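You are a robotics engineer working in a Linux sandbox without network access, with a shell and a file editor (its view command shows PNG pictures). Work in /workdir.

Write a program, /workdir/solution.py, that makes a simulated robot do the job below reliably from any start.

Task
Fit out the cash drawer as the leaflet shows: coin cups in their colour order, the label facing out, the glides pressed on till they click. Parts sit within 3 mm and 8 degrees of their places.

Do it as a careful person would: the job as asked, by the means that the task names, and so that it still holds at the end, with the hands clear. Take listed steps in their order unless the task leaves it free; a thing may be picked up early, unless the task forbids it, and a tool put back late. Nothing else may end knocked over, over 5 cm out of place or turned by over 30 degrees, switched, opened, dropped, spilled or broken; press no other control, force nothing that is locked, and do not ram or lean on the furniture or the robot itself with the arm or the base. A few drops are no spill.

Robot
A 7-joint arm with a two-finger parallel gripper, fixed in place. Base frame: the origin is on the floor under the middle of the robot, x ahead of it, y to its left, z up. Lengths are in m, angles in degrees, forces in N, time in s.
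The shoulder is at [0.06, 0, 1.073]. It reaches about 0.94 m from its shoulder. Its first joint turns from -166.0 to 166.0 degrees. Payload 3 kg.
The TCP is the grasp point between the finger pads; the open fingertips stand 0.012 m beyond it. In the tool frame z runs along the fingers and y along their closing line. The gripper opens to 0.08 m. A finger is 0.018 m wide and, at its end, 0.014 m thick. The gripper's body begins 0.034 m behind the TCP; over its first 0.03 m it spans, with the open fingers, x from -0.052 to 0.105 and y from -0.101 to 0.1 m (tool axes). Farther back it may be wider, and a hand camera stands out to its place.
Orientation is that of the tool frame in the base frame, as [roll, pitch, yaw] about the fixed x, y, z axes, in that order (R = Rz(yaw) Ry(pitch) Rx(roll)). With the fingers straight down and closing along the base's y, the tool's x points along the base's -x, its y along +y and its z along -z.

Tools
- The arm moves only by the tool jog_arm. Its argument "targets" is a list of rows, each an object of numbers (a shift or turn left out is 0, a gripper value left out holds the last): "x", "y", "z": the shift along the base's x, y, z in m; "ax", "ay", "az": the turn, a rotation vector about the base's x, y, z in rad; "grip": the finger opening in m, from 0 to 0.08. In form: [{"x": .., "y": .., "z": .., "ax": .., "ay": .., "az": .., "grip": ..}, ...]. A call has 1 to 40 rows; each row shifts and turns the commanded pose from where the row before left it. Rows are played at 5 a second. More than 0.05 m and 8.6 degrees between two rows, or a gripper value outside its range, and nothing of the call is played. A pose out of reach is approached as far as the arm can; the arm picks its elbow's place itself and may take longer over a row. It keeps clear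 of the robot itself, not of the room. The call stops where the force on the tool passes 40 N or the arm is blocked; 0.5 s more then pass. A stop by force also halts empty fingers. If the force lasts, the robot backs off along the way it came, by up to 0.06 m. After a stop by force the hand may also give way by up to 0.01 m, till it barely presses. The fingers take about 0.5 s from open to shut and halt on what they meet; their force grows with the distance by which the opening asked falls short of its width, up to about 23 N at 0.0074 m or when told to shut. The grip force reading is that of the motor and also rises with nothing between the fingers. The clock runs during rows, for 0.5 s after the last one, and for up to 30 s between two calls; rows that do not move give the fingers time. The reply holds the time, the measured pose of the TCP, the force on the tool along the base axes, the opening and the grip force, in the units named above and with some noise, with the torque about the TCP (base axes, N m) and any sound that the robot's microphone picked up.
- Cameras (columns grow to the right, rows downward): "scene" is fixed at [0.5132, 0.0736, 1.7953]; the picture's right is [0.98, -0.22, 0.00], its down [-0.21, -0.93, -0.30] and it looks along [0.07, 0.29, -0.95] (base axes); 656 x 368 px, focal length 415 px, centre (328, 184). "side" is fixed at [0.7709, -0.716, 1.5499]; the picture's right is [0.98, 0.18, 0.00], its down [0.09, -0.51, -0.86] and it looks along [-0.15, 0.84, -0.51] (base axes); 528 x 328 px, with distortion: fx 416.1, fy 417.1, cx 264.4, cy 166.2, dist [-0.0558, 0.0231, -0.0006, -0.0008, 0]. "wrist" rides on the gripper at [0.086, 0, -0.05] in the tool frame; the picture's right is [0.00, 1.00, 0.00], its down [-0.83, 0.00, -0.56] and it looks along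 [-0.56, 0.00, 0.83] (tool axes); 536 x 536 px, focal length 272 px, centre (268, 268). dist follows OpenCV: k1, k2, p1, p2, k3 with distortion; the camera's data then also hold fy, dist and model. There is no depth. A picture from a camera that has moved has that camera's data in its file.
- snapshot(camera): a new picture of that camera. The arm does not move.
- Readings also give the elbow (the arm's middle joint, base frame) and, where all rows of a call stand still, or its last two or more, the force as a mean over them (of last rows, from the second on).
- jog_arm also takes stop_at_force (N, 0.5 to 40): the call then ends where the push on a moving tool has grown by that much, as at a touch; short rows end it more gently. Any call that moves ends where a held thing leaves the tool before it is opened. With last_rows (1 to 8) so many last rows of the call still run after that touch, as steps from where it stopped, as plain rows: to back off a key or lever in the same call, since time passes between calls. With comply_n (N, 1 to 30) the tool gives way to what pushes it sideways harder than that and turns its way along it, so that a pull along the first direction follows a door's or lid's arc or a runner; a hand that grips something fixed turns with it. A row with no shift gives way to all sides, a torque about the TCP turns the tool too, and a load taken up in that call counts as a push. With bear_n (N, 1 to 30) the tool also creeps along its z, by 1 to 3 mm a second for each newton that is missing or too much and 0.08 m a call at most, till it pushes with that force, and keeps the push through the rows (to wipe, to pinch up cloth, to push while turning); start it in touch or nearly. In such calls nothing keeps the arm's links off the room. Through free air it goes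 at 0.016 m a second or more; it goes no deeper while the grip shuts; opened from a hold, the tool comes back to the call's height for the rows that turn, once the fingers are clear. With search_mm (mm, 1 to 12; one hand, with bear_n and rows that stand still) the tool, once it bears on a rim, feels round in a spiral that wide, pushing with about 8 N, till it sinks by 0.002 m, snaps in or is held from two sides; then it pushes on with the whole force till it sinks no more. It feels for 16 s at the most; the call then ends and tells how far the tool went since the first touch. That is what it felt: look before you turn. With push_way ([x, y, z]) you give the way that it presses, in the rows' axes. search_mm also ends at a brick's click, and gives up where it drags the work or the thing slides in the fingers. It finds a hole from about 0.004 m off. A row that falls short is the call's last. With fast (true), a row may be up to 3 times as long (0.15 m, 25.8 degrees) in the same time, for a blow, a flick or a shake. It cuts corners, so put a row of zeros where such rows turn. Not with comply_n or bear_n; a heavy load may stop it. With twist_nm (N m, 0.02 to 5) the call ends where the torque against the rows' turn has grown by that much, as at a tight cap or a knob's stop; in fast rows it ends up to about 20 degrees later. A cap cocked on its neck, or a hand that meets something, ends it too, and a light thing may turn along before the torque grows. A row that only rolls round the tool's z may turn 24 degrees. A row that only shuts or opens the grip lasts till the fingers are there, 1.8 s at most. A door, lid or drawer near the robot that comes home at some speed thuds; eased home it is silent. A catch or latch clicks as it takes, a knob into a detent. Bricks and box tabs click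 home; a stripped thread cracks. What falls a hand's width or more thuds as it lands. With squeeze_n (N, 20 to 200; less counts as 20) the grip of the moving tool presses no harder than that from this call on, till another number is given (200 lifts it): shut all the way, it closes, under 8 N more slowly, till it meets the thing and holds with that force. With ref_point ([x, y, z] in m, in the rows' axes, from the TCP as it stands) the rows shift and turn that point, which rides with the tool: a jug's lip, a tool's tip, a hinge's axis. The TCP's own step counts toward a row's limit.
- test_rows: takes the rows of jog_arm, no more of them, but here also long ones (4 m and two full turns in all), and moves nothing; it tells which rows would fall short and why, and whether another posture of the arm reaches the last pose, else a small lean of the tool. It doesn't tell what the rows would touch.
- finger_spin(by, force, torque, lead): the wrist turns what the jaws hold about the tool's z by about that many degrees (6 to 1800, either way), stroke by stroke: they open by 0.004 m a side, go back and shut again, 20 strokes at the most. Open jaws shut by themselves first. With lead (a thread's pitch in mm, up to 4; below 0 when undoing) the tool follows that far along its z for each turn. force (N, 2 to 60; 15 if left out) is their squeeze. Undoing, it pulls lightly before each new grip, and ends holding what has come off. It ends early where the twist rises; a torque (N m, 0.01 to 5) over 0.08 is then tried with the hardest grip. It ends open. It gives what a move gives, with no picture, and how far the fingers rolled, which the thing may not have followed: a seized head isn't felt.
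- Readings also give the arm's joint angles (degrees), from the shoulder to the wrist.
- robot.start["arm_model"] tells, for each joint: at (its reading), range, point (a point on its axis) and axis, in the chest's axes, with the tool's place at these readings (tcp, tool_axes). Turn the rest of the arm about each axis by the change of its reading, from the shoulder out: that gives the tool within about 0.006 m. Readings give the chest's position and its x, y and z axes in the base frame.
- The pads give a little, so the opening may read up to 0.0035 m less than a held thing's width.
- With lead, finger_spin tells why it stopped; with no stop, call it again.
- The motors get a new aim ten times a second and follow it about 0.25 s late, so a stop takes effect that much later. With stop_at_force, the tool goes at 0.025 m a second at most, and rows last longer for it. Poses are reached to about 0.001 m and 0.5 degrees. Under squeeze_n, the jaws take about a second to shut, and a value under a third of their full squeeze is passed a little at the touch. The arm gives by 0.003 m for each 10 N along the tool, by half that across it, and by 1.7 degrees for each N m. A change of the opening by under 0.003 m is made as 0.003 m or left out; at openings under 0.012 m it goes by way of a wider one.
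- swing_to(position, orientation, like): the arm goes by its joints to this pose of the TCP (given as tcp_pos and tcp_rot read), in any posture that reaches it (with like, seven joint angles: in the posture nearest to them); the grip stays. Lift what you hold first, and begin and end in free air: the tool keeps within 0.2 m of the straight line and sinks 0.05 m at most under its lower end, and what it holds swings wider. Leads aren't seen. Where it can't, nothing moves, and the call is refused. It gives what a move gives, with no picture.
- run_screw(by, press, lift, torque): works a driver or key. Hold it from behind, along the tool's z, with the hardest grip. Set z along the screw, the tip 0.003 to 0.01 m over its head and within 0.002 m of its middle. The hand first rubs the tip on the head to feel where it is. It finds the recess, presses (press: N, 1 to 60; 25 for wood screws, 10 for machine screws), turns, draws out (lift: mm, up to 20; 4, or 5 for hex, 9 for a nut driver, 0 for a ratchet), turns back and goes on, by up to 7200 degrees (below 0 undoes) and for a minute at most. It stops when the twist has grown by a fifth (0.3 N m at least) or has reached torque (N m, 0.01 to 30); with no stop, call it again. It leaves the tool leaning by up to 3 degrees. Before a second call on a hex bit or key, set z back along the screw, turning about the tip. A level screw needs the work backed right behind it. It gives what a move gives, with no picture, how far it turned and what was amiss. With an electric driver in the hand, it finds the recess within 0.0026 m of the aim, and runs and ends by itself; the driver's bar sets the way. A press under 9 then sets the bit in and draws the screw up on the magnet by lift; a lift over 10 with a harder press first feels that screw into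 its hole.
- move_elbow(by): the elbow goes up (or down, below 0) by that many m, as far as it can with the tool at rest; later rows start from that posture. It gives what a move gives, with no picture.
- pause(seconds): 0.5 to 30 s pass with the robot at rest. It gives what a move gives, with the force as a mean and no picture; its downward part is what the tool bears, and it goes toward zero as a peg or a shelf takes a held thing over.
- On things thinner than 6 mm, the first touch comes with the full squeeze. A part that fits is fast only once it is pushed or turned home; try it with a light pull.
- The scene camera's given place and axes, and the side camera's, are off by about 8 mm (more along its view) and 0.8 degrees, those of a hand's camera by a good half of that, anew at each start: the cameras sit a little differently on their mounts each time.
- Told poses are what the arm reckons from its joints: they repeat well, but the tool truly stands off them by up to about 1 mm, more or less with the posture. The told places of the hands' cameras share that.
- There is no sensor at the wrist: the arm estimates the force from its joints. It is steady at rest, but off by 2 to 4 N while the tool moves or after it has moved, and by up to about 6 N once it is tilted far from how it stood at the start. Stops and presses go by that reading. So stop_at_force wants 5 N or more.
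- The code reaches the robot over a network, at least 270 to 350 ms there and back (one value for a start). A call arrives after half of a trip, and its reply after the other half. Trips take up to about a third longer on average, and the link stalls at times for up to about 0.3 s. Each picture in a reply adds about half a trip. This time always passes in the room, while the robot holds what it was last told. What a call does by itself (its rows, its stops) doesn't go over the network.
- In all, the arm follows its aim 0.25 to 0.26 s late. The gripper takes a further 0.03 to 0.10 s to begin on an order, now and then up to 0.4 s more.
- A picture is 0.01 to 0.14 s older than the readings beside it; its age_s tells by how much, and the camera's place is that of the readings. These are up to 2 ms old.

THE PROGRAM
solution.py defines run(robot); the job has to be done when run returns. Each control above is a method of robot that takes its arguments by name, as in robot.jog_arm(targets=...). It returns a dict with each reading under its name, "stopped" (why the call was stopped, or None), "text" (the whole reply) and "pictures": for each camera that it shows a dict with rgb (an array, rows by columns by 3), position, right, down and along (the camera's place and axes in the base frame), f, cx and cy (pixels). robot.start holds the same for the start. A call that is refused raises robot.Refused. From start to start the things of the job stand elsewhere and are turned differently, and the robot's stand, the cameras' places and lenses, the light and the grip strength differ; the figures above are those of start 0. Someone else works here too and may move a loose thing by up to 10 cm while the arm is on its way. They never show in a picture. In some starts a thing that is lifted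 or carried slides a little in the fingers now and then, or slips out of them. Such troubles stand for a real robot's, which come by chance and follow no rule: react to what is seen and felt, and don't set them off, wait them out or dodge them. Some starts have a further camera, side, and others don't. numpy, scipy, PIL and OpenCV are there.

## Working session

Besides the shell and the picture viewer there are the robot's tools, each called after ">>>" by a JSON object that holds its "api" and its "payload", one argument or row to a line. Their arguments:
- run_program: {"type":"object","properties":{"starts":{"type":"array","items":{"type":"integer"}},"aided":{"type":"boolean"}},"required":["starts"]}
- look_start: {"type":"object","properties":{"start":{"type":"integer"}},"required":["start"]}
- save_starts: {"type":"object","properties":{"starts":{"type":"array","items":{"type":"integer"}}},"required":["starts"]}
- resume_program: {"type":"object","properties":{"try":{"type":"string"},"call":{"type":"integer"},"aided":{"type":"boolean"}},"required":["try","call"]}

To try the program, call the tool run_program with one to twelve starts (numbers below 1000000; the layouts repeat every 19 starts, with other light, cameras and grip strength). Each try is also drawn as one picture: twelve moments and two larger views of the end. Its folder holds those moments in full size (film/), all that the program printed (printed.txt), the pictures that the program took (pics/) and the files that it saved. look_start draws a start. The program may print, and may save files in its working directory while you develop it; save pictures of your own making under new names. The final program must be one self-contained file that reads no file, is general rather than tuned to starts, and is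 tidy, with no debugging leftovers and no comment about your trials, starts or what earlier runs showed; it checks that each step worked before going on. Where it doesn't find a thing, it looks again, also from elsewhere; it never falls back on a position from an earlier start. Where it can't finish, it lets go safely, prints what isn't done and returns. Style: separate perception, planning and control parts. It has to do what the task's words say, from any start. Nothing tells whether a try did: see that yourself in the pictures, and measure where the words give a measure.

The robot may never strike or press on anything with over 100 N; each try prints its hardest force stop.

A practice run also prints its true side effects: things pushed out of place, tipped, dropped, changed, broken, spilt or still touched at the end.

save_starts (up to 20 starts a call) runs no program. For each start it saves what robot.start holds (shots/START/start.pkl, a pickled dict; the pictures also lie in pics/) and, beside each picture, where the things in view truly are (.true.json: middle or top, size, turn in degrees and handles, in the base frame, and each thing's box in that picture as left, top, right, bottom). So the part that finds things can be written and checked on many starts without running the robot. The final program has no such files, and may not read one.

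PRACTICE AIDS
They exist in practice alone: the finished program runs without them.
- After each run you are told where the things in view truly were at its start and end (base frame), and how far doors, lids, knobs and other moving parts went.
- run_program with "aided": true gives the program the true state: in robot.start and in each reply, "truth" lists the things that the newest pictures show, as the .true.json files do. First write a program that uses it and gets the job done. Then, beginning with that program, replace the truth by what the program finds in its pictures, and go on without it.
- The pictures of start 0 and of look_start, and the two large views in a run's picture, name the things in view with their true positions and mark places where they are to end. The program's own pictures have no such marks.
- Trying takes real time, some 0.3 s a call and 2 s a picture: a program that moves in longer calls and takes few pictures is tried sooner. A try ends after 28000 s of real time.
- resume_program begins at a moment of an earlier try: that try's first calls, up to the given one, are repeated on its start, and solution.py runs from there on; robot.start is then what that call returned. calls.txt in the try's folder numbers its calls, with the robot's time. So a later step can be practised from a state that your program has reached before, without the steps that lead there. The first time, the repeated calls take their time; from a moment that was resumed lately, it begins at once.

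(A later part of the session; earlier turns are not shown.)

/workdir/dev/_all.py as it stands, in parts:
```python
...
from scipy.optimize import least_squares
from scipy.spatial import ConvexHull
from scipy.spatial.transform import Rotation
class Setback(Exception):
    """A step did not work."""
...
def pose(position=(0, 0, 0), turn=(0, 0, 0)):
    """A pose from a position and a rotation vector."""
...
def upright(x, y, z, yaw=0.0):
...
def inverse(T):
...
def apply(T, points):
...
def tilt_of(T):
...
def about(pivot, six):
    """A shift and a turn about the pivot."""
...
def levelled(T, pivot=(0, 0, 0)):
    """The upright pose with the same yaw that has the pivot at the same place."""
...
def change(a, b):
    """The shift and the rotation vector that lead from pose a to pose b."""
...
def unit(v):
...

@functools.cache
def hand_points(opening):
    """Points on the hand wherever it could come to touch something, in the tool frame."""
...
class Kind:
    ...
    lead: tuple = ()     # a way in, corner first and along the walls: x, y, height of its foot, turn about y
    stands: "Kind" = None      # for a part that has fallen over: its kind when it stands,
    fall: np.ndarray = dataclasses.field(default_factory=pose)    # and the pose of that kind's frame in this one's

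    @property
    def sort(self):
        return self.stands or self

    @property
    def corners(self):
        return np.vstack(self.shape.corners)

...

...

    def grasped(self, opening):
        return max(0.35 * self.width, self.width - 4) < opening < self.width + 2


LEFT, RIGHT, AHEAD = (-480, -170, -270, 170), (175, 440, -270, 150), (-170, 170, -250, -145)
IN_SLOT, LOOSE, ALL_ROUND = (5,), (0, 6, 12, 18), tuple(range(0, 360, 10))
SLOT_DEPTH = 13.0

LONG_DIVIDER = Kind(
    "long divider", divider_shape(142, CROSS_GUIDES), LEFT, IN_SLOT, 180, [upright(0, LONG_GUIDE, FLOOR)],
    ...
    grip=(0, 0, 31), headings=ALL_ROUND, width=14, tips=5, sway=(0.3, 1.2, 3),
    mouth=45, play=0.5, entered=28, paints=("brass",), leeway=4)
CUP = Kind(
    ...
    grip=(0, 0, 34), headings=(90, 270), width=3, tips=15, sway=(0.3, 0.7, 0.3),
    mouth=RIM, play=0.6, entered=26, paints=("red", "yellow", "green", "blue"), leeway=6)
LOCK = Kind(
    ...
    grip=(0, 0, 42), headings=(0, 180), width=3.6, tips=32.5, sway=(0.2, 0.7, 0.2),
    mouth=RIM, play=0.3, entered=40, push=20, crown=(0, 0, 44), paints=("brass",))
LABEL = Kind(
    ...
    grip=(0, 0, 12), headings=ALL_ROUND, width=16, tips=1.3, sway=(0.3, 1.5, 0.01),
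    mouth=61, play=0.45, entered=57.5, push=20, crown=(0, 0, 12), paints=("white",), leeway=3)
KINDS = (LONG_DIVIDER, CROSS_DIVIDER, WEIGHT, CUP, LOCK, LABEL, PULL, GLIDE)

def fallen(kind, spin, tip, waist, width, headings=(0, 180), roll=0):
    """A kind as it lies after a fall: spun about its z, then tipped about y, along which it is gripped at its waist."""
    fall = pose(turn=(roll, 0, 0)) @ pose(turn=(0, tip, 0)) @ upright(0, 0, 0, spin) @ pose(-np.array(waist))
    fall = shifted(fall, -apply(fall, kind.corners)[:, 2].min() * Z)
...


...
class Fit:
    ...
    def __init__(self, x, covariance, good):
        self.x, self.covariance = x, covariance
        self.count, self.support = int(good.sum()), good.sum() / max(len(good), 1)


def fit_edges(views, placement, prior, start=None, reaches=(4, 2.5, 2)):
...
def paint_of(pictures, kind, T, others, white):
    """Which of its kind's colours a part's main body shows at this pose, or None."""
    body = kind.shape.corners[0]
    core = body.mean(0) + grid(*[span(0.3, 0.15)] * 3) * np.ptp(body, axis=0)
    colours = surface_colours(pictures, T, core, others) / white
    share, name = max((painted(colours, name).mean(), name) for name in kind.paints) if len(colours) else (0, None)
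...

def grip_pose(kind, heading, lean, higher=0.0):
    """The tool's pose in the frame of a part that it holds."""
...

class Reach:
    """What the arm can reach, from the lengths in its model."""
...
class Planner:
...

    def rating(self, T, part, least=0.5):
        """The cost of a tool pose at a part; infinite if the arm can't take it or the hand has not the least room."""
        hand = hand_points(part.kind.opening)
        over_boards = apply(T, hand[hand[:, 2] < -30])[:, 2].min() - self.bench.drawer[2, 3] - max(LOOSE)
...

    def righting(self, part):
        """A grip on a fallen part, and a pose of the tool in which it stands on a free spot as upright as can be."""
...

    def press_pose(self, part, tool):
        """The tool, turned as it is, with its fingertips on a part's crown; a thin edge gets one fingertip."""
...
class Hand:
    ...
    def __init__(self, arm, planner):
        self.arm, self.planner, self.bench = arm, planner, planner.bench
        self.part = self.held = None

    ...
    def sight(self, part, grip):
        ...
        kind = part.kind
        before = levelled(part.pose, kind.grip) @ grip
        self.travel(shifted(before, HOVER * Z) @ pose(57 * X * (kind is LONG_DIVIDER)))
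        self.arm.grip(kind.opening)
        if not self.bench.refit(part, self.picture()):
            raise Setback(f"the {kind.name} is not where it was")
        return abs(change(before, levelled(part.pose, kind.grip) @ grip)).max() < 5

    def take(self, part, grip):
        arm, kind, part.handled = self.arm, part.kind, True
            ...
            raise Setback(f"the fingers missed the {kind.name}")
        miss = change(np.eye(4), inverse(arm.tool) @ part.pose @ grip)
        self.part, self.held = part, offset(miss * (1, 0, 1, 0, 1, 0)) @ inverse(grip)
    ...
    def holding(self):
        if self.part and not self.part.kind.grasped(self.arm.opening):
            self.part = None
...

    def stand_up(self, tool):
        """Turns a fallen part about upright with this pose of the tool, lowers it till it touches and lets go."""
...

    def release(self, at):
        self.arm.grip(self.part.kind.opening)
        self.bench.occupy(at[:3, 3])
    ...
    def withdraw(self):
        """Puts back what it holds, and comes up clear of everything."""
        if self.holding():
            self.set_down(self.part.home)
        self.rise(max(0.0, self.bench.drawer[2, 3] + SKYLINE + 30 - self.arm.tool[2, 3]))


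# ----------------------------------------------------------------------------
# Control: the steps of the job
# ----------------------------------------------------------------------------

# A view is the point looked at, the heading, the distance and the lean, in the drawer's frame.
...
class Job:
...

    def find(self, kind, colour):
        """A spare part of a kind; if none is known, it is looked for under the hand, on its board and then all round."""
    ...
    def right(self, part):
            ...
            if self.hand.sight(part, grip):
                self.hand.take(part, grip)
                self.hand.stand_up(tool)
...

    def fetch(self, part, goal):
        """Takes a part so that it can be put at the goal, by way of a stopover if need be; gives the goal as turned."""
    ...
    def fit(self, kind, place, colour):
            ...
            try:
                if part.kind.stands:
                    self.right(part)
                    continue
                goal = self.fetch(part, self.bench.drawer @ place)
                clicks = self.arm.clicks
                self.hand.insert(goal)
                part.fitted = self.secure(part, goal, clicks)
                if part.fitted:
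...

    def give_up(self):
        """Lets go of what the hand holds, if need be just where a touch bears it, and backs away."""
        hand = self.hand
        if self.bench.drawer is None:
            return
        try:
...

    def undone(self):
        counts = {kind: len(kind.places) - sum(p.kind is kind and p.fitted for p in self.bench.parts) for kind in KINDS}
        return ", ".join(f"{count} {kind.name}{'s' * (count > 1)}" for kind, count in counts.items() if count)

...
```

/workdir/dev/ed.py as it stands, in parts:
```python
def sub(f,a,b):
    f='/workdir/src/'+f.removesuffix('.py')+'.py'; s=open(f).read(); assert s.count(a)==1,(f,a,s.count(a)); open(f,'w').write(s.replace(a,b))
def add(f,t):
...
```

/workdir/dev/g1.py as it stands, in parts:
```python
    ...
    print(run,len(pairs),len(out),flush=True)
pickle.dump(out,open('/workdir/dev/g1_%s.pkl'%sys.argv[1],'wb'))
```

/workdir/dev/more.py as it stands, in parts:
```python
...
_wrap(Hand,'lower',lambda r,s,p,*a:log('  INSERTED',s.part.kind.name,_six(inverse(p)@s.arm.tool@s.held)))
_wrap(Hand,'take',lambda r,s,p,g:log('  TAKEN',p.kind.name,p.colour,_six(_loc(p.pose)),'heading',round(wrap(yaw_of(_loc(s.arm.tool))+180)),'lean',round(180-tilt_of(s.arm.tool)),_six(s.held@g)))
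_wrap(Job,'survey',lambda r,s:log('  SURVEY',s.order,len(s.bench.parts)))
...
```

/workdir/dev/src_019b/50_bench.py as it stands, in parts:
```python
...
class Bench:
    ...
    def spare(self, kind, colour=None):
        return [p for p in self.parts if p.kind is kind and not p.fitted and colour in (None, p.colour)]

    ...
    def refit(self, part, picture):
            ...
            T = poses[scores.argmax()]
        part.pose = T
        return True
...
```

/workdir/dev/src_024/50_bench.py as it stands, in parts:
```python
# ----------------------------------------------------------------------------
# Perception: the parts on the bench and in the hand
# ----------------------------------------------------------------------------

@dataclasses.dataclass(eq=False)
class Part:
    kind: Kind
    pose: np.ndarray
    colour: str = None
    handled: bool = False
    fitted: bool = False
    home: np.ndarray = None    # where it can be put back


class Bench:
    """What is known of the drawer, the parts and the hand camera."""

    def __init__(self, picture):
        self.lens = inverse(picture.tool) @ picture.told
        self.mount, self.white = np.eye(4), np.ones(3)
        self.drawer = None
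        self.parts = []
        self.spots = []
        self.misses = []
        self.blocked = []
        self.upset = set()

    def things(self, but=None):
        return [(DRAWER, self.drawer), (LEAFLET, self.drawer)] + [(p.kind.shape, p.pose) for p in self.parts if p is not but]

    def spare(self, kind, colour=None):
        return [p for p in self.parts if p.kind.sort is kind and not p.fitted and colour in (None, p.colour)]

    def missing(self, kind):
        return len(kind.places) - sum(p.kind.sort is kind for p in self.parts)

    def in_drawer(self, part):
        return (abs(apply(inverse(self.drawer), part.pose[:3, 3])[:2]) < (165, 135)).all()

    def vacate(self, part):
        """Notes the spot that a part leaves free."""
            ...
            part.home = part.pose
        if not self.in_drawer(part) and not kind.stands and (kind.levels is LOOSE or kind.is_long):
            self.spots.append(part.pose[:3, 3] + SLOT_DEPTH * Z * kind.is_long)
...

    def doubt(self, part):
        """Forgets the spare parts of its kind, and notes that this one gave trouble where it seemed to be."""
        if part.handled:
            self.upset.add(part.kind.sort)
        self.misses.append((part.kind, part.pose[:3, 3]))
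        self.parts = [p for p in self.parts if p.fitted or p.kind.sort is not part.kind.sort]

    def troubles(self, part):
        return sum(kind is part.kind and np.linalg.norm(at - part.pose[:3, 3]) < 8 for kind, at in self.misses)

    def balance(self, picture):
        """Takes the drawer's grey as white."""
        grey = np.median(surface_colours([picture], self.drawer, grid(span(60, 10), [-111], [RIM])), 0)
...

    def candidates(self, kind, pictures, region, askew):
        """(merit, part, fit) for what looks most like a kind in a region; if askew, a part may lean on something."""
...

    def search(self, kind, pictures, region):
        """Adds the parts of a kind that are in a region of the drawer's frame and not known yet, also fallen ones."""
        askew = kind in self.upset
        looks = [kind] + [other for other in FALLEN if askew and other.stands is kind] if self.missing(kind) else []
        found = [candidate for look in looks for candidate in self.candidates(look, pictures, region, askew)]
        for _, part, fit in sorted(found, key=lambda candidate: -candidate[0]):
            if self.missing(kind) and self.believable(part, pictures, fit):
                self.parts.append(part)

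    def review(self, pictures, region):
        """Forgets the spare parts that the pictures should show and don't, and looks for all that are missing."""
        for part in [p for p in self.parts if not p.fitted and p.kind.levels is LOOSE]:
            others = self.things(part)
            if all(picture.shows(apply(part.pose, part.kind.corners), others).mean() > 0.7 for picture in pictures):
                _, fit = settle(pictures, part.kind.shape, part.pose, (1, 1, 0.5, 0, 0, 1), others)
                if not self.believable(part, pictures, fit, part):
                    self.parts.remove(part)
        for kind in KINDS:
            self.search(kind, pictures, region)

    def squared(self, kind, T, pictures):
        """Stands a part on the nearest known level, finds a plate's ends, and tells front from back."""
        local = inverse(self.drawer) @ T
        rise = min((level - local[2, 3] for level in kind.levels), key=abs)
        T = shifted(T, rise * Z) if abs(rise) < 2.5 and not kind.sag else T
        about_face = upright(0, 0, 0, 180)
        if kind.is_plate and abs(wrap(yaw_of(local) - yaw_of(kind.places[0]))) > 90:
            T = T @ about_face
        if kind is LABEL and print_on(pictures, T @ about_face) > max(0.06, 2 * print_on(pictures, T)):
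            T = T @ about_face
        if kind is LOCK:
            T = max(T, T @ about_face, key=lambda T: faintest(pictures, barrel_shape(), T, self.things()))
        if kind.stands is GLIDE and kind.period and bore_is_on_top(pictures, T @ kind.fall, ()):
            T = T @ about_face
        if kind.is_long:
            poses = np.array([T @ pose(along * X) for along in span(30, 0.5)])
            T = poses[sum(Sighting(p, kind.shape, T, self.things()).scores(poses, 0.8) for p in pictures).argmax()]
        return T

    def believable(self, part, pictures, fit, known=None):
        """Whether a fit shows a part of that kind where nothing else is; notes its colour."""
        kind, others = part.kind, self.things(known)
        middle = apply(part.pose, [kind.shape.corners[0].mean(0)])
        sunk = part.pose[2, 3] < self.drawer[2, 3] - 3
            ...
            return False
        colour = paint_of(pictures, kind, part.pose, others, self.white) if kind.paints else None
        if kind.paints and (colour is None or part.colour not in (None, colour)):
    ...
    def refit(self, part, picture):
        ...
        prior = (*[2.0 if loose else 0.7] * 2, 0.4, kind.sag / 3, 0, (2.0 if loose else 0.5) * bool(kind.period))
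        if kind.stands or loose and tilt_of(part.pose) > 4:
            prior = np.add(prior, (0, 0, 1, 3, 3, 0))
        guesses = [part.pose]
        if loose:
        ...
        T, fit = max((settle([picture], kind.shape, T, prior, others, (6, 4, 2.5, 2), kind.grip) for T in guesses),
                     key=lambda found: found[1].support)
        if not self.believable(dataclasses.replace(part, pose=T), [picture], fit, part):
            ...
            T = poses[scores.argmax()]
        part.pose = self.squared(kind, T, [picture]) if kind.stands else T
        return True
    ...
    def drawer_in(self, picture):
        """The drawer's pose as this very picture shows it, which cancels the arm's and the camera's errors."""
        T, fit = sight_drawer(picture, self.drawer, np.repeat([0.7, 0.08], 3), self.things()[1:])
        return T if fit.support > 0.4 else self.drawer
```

View /workdir/view/a.png

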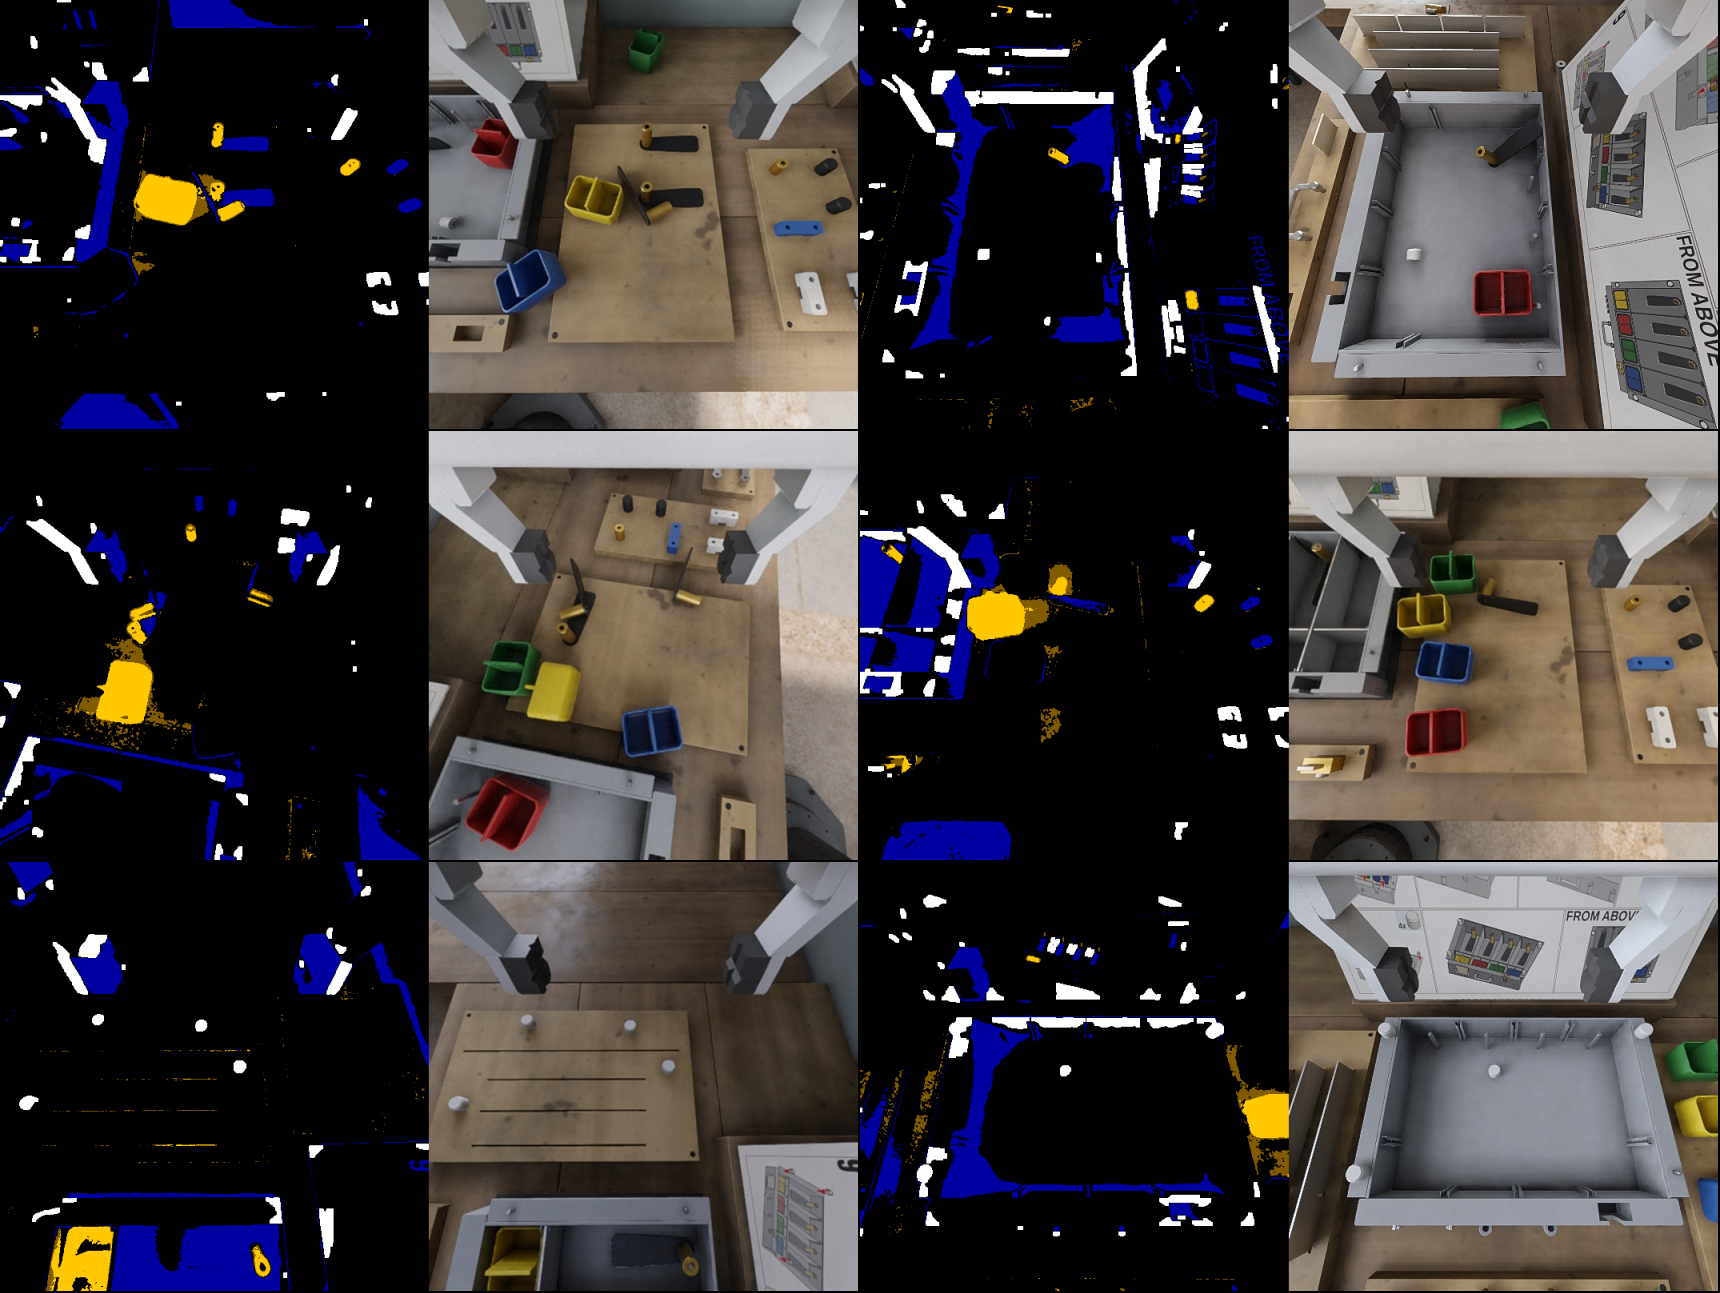

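```bash
cd /workdir; cat > /tmp/e2.py <<'E'
import sys,re; sys.path.insert(0,'/workdir/dev')
from ed import *
def cut(f,a,b,new=''):
    p='/workdir/src/'+f+'.py'; s=open(p).read(); i=s.index(a); j=len(s) if b is None else s.index(b,i); open(p,'w').write(s[:i]+new+s[j:])
# ---- kinds
cut('25_kinds','    stands: "Kind" = None','    @property\n    def corners','''    pinches: tuple = ()  # how it can be gripped after a fall: point, closing directions, width

''')
cut('25_kinds','    @property\n    def opening','    @property\n    def is_plate','''    @property
    def middle(self):
        """The middle of its main body."""
        return (self.shape.corners[0].min(0) + self.shape.corners[0].max(0)) / 2

''')
cut('25_kinds','\n    def grasped(','LEFT, RIGHT, AHEAD','\n\n')
cut('25_kinds','\n\ndef fallen(',None,'')
sub('25_kinds','SLOT_DEPTH = 13.0\n','SLOT_DEPTH = 13.0\nACROSS = circle(1, 0)[:12]\n')
sub('25_kinds','paints=("brass",), leeway=4)','''paints=("brass",), leeway=4,
    pinches=(*(((0, 0, z), ACROSS, 14) for z in (16, 26, 33)), *(((0, y, 1), [Z], 2) for y in (-25, -45, -65))))''')
sub('25_kinds','"green", "blue"), leeway=6)','''"green", "blue"), leeway=6,
    pinches=(*(((x, 0, 20), [Y], 44) for x in (-18, 0, 18)), *(((0, y, 20), [X], 60) for y in (-10, 10)),
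             *(((x, y, 17), [Z], 33.4) for x, y in grid((-20, 20), (-12, 12))), *(((0, y, 45), [X], 3) for y in (-10, 10))))''')
sub('25_kinds','crown=(0, 0, 44), paints=("brass",))','''crown=(0, 0, 44), paints=("brass",),
    pinches=(((0, 0, 10), [X], 30), ((0, 0, 22), [X], 30), ((0, -2.75, 20), [Y], 19.5), ((0, 0, 41), [Y], 3.6)))''')
sub('25_kinds','paints=("white",), leeway=3)','''paints=("white",), leeway=3,
    pinches=(((0, 0, 6), ACROSS, 16), ((0, 0, 6), [Z], 12)))''')
sub('20_shapes','''@functools.cache
def hand_points(''','''def opening_for(width):
    return min(80.0, max(width + 10, 15))


@functools.cache
def hand_points(''')
# ---- colours
sub('45_colours','''    body = kind.shape.corners[0]
    core = body.mean(0) + grid(*[span(0.3, 0.15)] * 3) * np.ptp(body, axis=0)
''','''    core = kind.middle + grid(*[span(0.3, 0.15)] * 3) * np.ptp(kind.shape.corners[0], axis=0)
''')
open('/workdir/src/47_fallen.py','w').write('''# ----------------------------------------------------------------------------
# Perception: parts that have fallen, and may lie any way up
# ----------------------------------------------------------------------------

def paint_map(picture, paint, white, known):
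    """From -1 to 1: how surely each pixel has a colour; 0 where one of the known things may lend it."""
    smooth = cv2.GaussianBlur(picture.rgb.astype(np.float32), (0, 0), 0.7) / white
    share = np.mean([painted(smooth, paint, strictness) for strictness in (1.0, 1.1, 1.2)], 0)
    if paint == "white":
        grey = np.minimum(smooth.min(2), 255)
        share *= grey > 1.15 * cv2.medianBlur(grey.astype(np.uint8), 61)
    share = cv2.morphologyEx(share.astype(np.float32), cv2.MORPH_OPEN, np.ones((4, 4)))
    rows, columns = np.nonzero(share)
    rays, lent = picture.rays(np.c_[columns, rows]), np.zeros(len(rows), bool)
    for shape, T in known:
        lent |= shape.hides(apply(inverse(T), picture.eye + 1000 * rays), apply(inverse(T), picture.eye), 2.0)
    share[rows[lent], columns[lent]] = 0.5
    return 2 * share - 1


def traces(pictures, maps, frame, region, others):
    """Points of a region at which all pictures that could show the colour do, and two at least; the clearest first."""
    points = apply(frame, grid(np.arange(*region[:2], 3), np.arange(*region[2:], 3), np.arange(4, 76, 3)))
    hits = np.array([map_coordinates(m, p.project(points).T[::-1], order=0) for p, m in zip(pictures, maps)])
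    points, hits = points[(hits > 0).sum(0) > 1], hits[:, (hits > 0).sum(0) > 1]
    hits *= [picture.shows(points, others) for picture in pictures]
    points, found = points[((hits > 0).sum(0) > 1) & (hits > -0.5).all(0)], []
    while len(points):
        crowd = cKDTree(points).query_ball_point(points, 12, return_length=True)
        if crowd.max() < 10:
            break
        found.append(points[np.linalg.norm(points - points[crowd.argmax()], axis=1) < 25].mean(0))
        points = points[np.linalg.norm(points - found[-1], axis=1) > 35]
    return found


def attitudes(kind):
    """Turns about a kind's middle, spread evenly over all the ways that it can lie."""
    return [upright(0, 0, 0, yaw) @ pose(turn=(0, tip, 0)) @ upright(0, 0, 0, spin) @ pose(-kind.middle)
            for tip in range(0, 181, 18 if kind.period else 90)
            for yaw in np.linspace(0, 360, max(1, round(20 * math.sin(math.radians(tip)))), endpoint=False)
            for spin in range(0, kind.period or 1, 18)]


def lay_on_colour(pictures, maps, kind, seed, others):
    """Poses near the seed in which a kind's main body covers the most of its colour and the least else, the best first."""
    half, shifts = 70, grid(*[span(15, 2.5)] * 3)
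    views, found = [], []
    for picture, values in zip(pictures, maps):
        centre = picture.project(seed).round()
        pixels = centre + grid(span(half, 1), span(half, 1))
        rays = unit(picture.rays(pixels))
        shown = picture.shows(picture.eye + rays * (np.linalg.norm(seed - picture.eye) - 6), others)
        patch = map_coordinates(values, pixels.T[::-1], order=0)
        patch = np.where(shown, patch, np.maximum(patch, 0)).reshape(2 * half + 1, -1).T.astype(np.float32)
        views.append((picture, centre, patch, np.clip(picture.project(seed + shifts) - centre, -25, 25).round().astype(int) + 25))
    for turn in attitudes(kind):
        body, cover = apply(shifted(turn, seed), kind.shape.corners[0]), 0
        for picture, centre, patch, steps_aside in views:
            stencil = np.zeros((2 * half - 49, 2 * half - 49), np.float32)
            cv2.fillConvexPoly(stencil, cv2.convexHull((picture.project(body) - centre + half - 25).round().astype(np.int32)), 1)
            cover = cover + cv2.matchTemplate(patch, stencil, cv2.TM_CCORR)[steps_aside[:, 1], steps_aside[:, 0]]
        found.append((cover.max(), shifted(turn, seed + shifts[cover.argmax()])))
    return [T for _, T in sorted(found, key=lambda item: -item[0])]


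def find_lying(pictures, maps, kind, seed, others):
    """The pose and the fit of a part that lies anyhow near the seed."""
    jitter = np.random.default_rng(0).normal(size=(250, 6)) * np.repeat([1.3, 6.0], 3)
    jitter = np.array([about(kind.middle, six) for six in jitter])

    def shaken(T):
        scores = sum(Sighting(picture, kind.shape, T, others).scores(T @ jitter, 1.6) for picture in pictures)
        return scores.max(), T @ jitter[scores.argmax()]

    def refined(T, lean):
        return settle(pictures, kind.shape, T, (3, 3, 3, lean, lean, 8), others, (6, 6, 4, 4, 2.5, 2), kind.middle)

    guesses = sorted(map(shaken, lay_on_colour(pictures, maps, kind, seed, others)[:200]), key=lambda item: -item[0])
    T, fit = max((refined(T, 8) for _, T in guesses[:24]), key=lambda found: found[1].merit)
    if kind is GLIDE and bore_is_on_top(pictures, T, others):
        return T @ about(kind.middle, (0, 0, 0, 180, 0, 0)), fit
    standing = refined(levelled(T, kind.middle), 0)
    return standing if tilt_of(T) < 30 and standing[1].support > fit.support - 0.06 else (T, fit)
''')
sub('00_head','import ConvexHull','import ConvexHull, cKDTree')
sub('30_pictures','''max(len(good), 1)
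''','''max(len(good), 1)
        self.merit = self.support ** 2 * self.count
''')
# ---- bench
sub('50_bench','''    home: np.ndarray = None    # where it can be put back
''','''    home: np.ndarray = None    # where it can be put back

    @property
    def fallen(self):
        return tilt_of(self.pose) > 3 + 3 * self.kind.sag

    @property
    def stance(self):
        """The pose that a grip on it refers to."""
        return self.pose if self.fallen else levelled(self.pose, self.kind.grip)
''')
p='/workdir/src/50_bench.py'; s=open(p).read().replace('p.kind.sort is kind','p.kind is kind'); open(p,'w').write(s)
sub('50_bench',"not kind.stands and (kind.levels is LOOSE","not part.fallen and (kind.levels is LOOSE")
cut('50_bench','    def doubt(','    def balance','''    def doubt(self, part):
        """Forgets a part, and notes that it gave trouble where it seemed to be."""
        if part.handled:
            self.upset.add(part.kind)
        self.misses.append(part)
        self.parts.remove(part)

    def troubles(self, part):
        return sum(p.kind is part.kind and p.fallen == part.fallen and np.linalg.norm((p.pose - part.pose)[:3, 3]) < 8
                   for p in self.misses)

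''')
cut('50_bench','    def candidates(','    def squared','''    def search(self, kind, pictures, region):
        """Adds the standing parts of a kind that are in a region of the drawer's frame and not known yet."""
        yaws = np.arange(0, 180 if kind.is_plate else kind.period or 1, 1.0 if kind.is_long else 4.0)
        prior = (3, 3, 3, kind.sag / 3, 0, 4 * bool(kind.period))
        apart, others, found = (200, 10) if kind.is_long else (14, 14), self.things(), []
        for evidence, T in sweep(pictures, kind.shape, self.drawer, region, kind.levels, yaws, 2.0, 1.3,
                                 self.missing(kind) + 4, others, apart):
            T, fit = settle(pictures, kind.shape, T @ about(kind.grip, (0, 0, 0, kind.sag, 0, 0)), prior, others, pivot=kind.grip)
            part = Part(kind, self.squared(kind, T, pictures))
            if evidence > 0.12 * len(pictures) and self.troubles(part) < 3:
                found.append((fit.support + 0.3 * evidence - 0.05 * self.troubles(part), part, fit))
        for _, part, fit in sorted(found, key=lambda candidate: -candidate[0]):
            if self.missing(kind) and self.believable(part, pictures, fit):
                self.parts.append(part)

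    def forget_moved(self, pictures):
        """Forgets the loose parts that the pictures should show and don't."""
        for part in [p for p in self.parts if not p.fitted and p.kind.is_loose]:
            others = self.things(part)
            if all(picture.shows(apply(part.pose, part.kind.corners), others).mean() > 0.7 for picture in pictures):
                _, fit = settle(pictures, part.kind.shape, part.pose, (1, 1, 0.5, 0, 0, 1), others)
                if not self.believable(part, pictures, fit, part):
                    self.parts.remove(part)

    def paint_maps(self, pictures, paint):
        alike = {"brass": ("brass", "yellow"), "white": ("white", None)}.get(paint, ("brass", paint))
        known = [(p.kind.shape, p.pose) for p in self.parts if p.colour in alike]
        return [paint_map(picture, paint, self.white, known) for picture in pictures]

    def traces(self, kind, pictures, region):
        """(colour, point) wherever a region shows a colour that a missing part of the kind has."""
        paints = [paint for paint in kind.paints if kind is not CUP or all(p.colour != paint for p in self.parts)]
        return [(paint, point) for paint in paints
                for point in traces(pictures, self.paint_maps(pictures, paint), self.drawer, region, self.things())[:4]]

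    def identify(self, kind, pictures, paint, seed):
        """Adds the part of a kind that lies at a trace, if there is one."""
        T, fit = find_lying(pictures, self.paint_maps(pictures, paint), kind, seed, self.things())
        part = Part(kind, T, paint)
        if not part.fallen:
            part.pose = self.squared(kind, T, pictures)
        if self.believable(part, pictures, fit):
            self.parts.append(part)

''')
cut('50_bench','        if kind.stands is GLIDE and kind.period','        if kind.is_long:\n            poses')
cut('50_bench','        middle = apply(part.pose, [kind.shape','        colour = paint_of','''        middle = apply(part.pose, [kind.middle])
        sunk = apply(part.pose, kind.corners)[:, 2].min() < self.drawer[2, 3] - 4
        if sunk or fit.support < (0.68 if kind is GLIDE and kind in self.upset else 0.55) or fit.count < 20:
            return False
        if any(shape.distance(apply(inverse(T), middle)) < 3 for shape, T in others[known is not None:]):
            return False
        if kind is GLIDE and (bore_is_on_top(pictures, part.pose, others) or not all(
                outshines_ground(picture, middle[0]) for picture in pictures if picture.shows(middle, others)[0])):
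            return False
''')
cut('50_bench','        if kind.stands or loose and tilt','        guesses = [part.pose]')
sub('50_bench','key=lambda found: found[1].support)','key=lambda found: found[1].merit)')
sub('50_bench','part.pose = self.squared(kind, T, [picture]) if kind.stands else T','part.pose = T')
sub('50_bench','self.things()[1:])','self.things()[2:])')
# ---- planner
cut('60_planning','def grip_pose(','class Reach','''def tip_depth(lean):
    """How far the fingertips reach below the tool's point."""
    return FINGERTIP * math.cos(math.radians(lean)) + 8 * abs(math.sin(math.radians(lean)))


def grip_pose(kind, heading, lean, higher=0.0):
    """The tool's pose in the frame of a part that it holds."""
    x, y, z = kind.grip
    return hand_pose((x, y, max(z, kind.tips + tip_depth(lean)) + higher), heading, lean)


''')
sub('60_planning','def rating(self, T, part, least=0.5):','def rating(self, T, part, least, width=None):')
sub('60_planning','hand = hand_points(part.kind.opening)','hand = hand_points(opening_for(width or part.kind.width))')
cut('60_planning','    def righting(','    def press_pose','''    def pinches(self, part):
        """(cost, tool pose in the part's frame, width) for the ways in which a fallen part can be gripped from above."""
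        kind, back = part.kind, inverse(part.pose)
        ground = apply(part.pose, kind.corners)[:, 2].min()
        for point, axes, width in kind.pinches:
            point, hand = apply(part.pose, point), hand_points(opening_for(width))
            slopes = {round(math.degrees(math.atan2(-x, y)) / 3) * 3: abs(z)
                      for x, y, z in sorted(np.array(axes) @ back[:3, :3], key=lambda axis: -abs(axis[2])) if abs(z) < 0.3}
            for (heading, slope), turn, lean in itertools.product(slopes.items(), (0, 180), span(48, 8)):
                least = max(0.0, ground + 1.5 + tip_depth(lean) - point[2])
                for higher in np.unique(np.maximum(least, (0, 5, 9))) if least < 10 else ():
                    T = hand_pose(point + higher * Z, heading + turn, lean)
                    cost = self.rating(T, part, 0.5, width) + 30 * slope + 1.5 * higher
                    if cost < np.inf and kind.shape.distance(apply(back @ T, hand)) > 0.3:
                        yield cost, back @ T, width

    def righting(self, part):
        """A grip on a fallen part, its width, and a tool pose in which the part stands on a free spot as upright as can be."""
        ways = [(cost + tilt_of(hand_pose((0, 0, 0), 0, lean) @ inverse(grip)), grip, width, lean)
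                for cost, grip, width in self.pinches(part) for lean in np.arange(-48, 41, 4)]
        for _, grip, width, lean in sorted(ways, key=lambda way: way[0]):
            body, hand = apply(inverse(grip), part.kind.samples), hand_points(opening_for(width))
            for spot, heading in itertools.product(self.free_spots(part), range(0, 360, 30)):
                T = hand_pose(spot, heading, lean)
                T = shifted(T, (spot - apply(T @ inverse(grip), part.kind.middle)) * (1, 1, 0))
                T = shifted(T, (spot[2] - apply(T, np.vstack([body, hand[hand[:, 2] > -30]]))[:, 2].min()) * Z)
                if self.rating(T, part, 4.0, width) < 8 and self.clearance(apply(T, body), part) > 12:
                    return grip, width, T
        raise Setback(f"the fallen {part.kind.name} can't be gripped where it lies")

''')
# ---- hand
sub('75_hand','self.part = self.held = None','self.part = self.held = self.width = None')
sub('75_hand','before = levelled(part.pose, kind.grip) @ grip','before = part.stance @ grip')
sub('75_hand','''        self.arm.grip(kind.opening)
        if not self.bench.refit''','''        self.arm.grip(opening_for(kind.width))
        if not self.bench.refit''')
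sub('75_hand','change(before, levelled(part.pose, kind.grip) @ grip)','change(before, part.stance @ grip)')
cut('75_hand','    def take(','        miss = change','''    def grasps(self):
        return max(0.35 * self.width, self.width - 4) < self.arm.opening < self.width + 2

    def take(self, part, grip, width):
        arm, kind, goal = self.arm, part.kind, part.stance @ grip
        part.handled, self.width = True, width
        if not self.approach(goal, (26, 16, 6, 0)):
            self.rise(1.5)
            if arm.tool[2, 3] > goal[2, 3] + 6:
                self.bench.blocked.append(goal)
                raise Setback(f"the fingers met something over the {kind.name}")
        arm.grip(0)
        if not self.grasps():
            arm.grip(opening_for(width))
            self.bench.blocked.append(goal)
            raise Setback(f"the fingers missed the {kind.name}")
''')
sub('75_hand','not self.part.kind.grasped(self.arm.opening)','not self.grasps()')
cut('75_hand','    def stand_up(','    def release','''    def stand_up(self, part, grip, width, tool):
        """Takes a fallen part, turns it about upright with this pose of the tool and sets it down."""
        self.travel(shifted(part.pose @ grip, HOVER * Z))
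        self.arm.grip(opening_for(width))
        self.take(part, grip, width)
        self.travel(shifted(tool, 20 * Z))
        self.confirm_hold()
        self.let_down(23)

    def let_down(self, depth):
        """Lowers the held part till it touches, by this much at most, and lets go."""
        if not self.sink(depth):
            self.rise(2)
        self.release(self.arm.tool @ self.held)

''')
sub('75_hand','self.arm.grip(self.part.kind.opening)','self.arm.grip(opening_for(self.width))')
sub('75_hand','''        if self.holding():
            self.set_down(self.part.home)
''','''        if self.holding():
            try:
                if tilt_of(self.part.home) > 10 or self.part.fallen:
                    raise Setback("the part has no place to go back to")
                self.set_down(self.part.home)
            except Setback:
                if self.holding():
                    self.let_down(self.height())
''')
# ---- job
cut('80_job','    def find(self','    def fetch','''    def views(self, point, distance, count):
        """Pictures of a point of the drawer's frame from several sides."""
        headings = (90, 10, 200) if point[0] > 0 else (90, 180, 340)
        return [self.hand.look(point, heading, distance, -15) for heading in headings[:count]]

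    def look_round(self, kind, x, y):
        """Brings what is known of the parts round a place up to date; fallen ones of the kind are looked at from near."""
        bench, upset = self.bench, kind in self.bench.upset
        region = (x - 220, min(x + 220, RIGHT[1]), max(y - 220, RIGHT[2]), y + 220)
        pictures = self.views((x, y, 20), 280, 2 + upset)
        bench.forget_moved(pictures)
        for paint, point in bench.traces(kind, pictures, region) if upset else ():
            with contextlib.suppress(Setback):
                if bench.missing(kind):
                    bench.identify(kind, self.views(apply(inverse(bench.drawer), point), 190, 3), paint, point)
        for other in filter(bench.missing, KINDS):
            bench.search(other, pictures, region)

    def find(self, kind, colour):
        """A spare part of a kind; missing ones are looked for under the hand, on their board and then all round."""
        bench = self.bench
        here, home = apply(inverse(bench.drawer), self.arm.tool[:3, 3])[:2], np.reshape(kind.store, (2, 2)).mean(1)
        around = sorted(grid((-300, 0, 300), (-150, 40)), key=lambda spot: np.linalg.norm(spot - here))
        for looks, spot in enumerate([here, home, *around]):
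            if bench.spare(kind, colour) and (looks > 1 or not bench.missing(kind)):
                break
            if looks > 1:
                bench.upset.add(kind)
            with contextlib.suppress(Setback):
                self.look_round(kind, *spot)
        if not bench.spare(kind, colour):
            raise Setback(f"no {kind.name} was found")
        return min(bench.spare(kind, colour), key=lambda part: (bench.troubles(part), not bench.in_drawer(part), part.fallen,
                                                                np.linalg.norm(part.pose[:3, 3] - self.reach.shoulder)))

''')
sub('80_job','self.hand.take(part, grip)','self.hand.take(part, grip, part.kind.width)')
sub('80_job','''                if part.kind.stands:
                    self.right(part)
                    continue
''','''                if part.fallen:
                    self.hand.stand_up(part, *self.planner.righting(part))
                    self.bench.doubt(part)
                    continue
''')
cut('80_job','    def give_up(','    def undone','''    def give_up(self):
        if self.bench.drawer is not None:
            self.hand.withdraw()

''')
sub('80_job',"""{'s' * (count > 1)}""","""{'s' if count > 1 else ''}""")
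sub('80_job','''                part.fitted = self.secure(part, goal, clicks)''','''                part.fitted = bool(self.secure(part, goal, clicks))''')
E
python /tmp/e2.py && grep -n "stands\b.*kind\|kind.stands\|\.sort\b\|FALLEN\|kind.opening\|grasped" src/*.py; python - <<'E'
s=open('/workdir/dev/more.py').read()
import re
s=re.sub(r"_wrap\(Bench,'review'.*\n","_wrap(Job,'look_round',lambda r,s,k,*a:log('  REVIEW',k.name,np.round(a),[('*'*p.fallen,_loc(p.pose)[:3,3].round().astype(int).tolist()) for p in s.bench.spare(k)],'missing',[q.name for q in KINDS if s.bench.missing(q)]))\n",s)
s=s.replace("lambda r,s,p,g:log('  TAKEN'","lambda r,s,p,g,w:log('  TAKEN'")
s=re.sub(r"_wrap\(Planner,'righting'.*\n","""_wrap(Planner,'righting',lambda r,s,p:log('  RIGHTING',p.kind.name,'tilt',round(tilt_of(p.pose)),'at',r[0][:3,3].round(),'w',r[1],'leans',round(180-tilt_of(p.pose@r[0])),round(180-tilt_of(r[2])),'left',round(tilt_of(r[2]@inverse(r[0]))),_loc(r[2])[:3,3].round()))
def _fl(r,ps,m,k,seed,o):
    for d in _SH[-len(ps):]: d.setdefault('overlay',[]).append((k.name,r[0])); d['seed']=seed
    log('  LYING',k.name,'pics',len(_SH)-len(ps),_loc(r[0]@pose(k.middle))[:3,3].round(),'tilt',round(tilt_of(r[0])),round(r[1].support,2),r[1].count,_truth(Part(k,r[0])))
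_wrap(_G,'find_lying',_fl)
_wrap(Bench,'traces',lambda r,s,*a:log('  TRACES',[(c,apply(inverse(s.drawer),p).round().astype(int).tolist()) for c,p in r]))
""",s)
s=s.replace("'*'*p.fallen","'*'*int(p.fallen)")
open('/workdir/dev/more.py','w').write(s)
E
cat dev/q7.py | head -30
```

```text
from reg import *
import time
for run in sys.argv[1:]:
    b,pics,L=survey(run); R,P=load_run(run); P=P[-6:]
    d=[d for d in R['shots'] if d.get('parts')][0]
    b.parts=[Part(KIND[n],T) for n,T,f in d['parts'] if 'div' in n or n in('pull','label')]
    D=inverse(b.drawer); t0=time.time()
    for (x,y),pp in zip(((300,-60),(0,40),(-325,-50)),(P[:2],P[2:4],P[4:])):
        b.review(pp,(x - 220, min(x + 220, RIGHT[1]), max(y - 220, RIGHT[2]), y + 220))
    print(run,round(time.time()-t0))
    pl=Planner(Reach(R['start']),b)
    b.spots=[T[:3,3]+13*Z*('div' in n) for n,T,f in d['parts'] if n in('note weight','coin cup','glide')]
    for p in b.parts[6:]:
        c=p.kind.corners; s=''; t0=time.time()
        if p.kind.stands:
            try:
                g,T=pl.righting(p); s=f'pick {180-tilt_of(g):.0f} place {180-tilt_of(T):.0f} left {tilt_of(T@inverse(g)@p.kind.fall):.0f} at {apply(D,T[:3,3]).round()} {time.time()-t0:.1f}s'
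            except Setback as e: s=f'NO {time.time()-t0:.1f}s'
        print('  ',p.kind.name,p.colour,FALLEN.index(p.kind)+1 if p.kind.stands else 0,apply(D@p.pose,(c.min(0)+c.max(0))/2).round(),round(tilt_of(p.pose)),s,flush=True)
    mont([draw(p,[(q.kind.shape,q.pose) for q in b.parts[6:]],1.2,crop=(0,110,536,536)) for p in P[::2]],3,f'/workdir/view/{run}.png')
```

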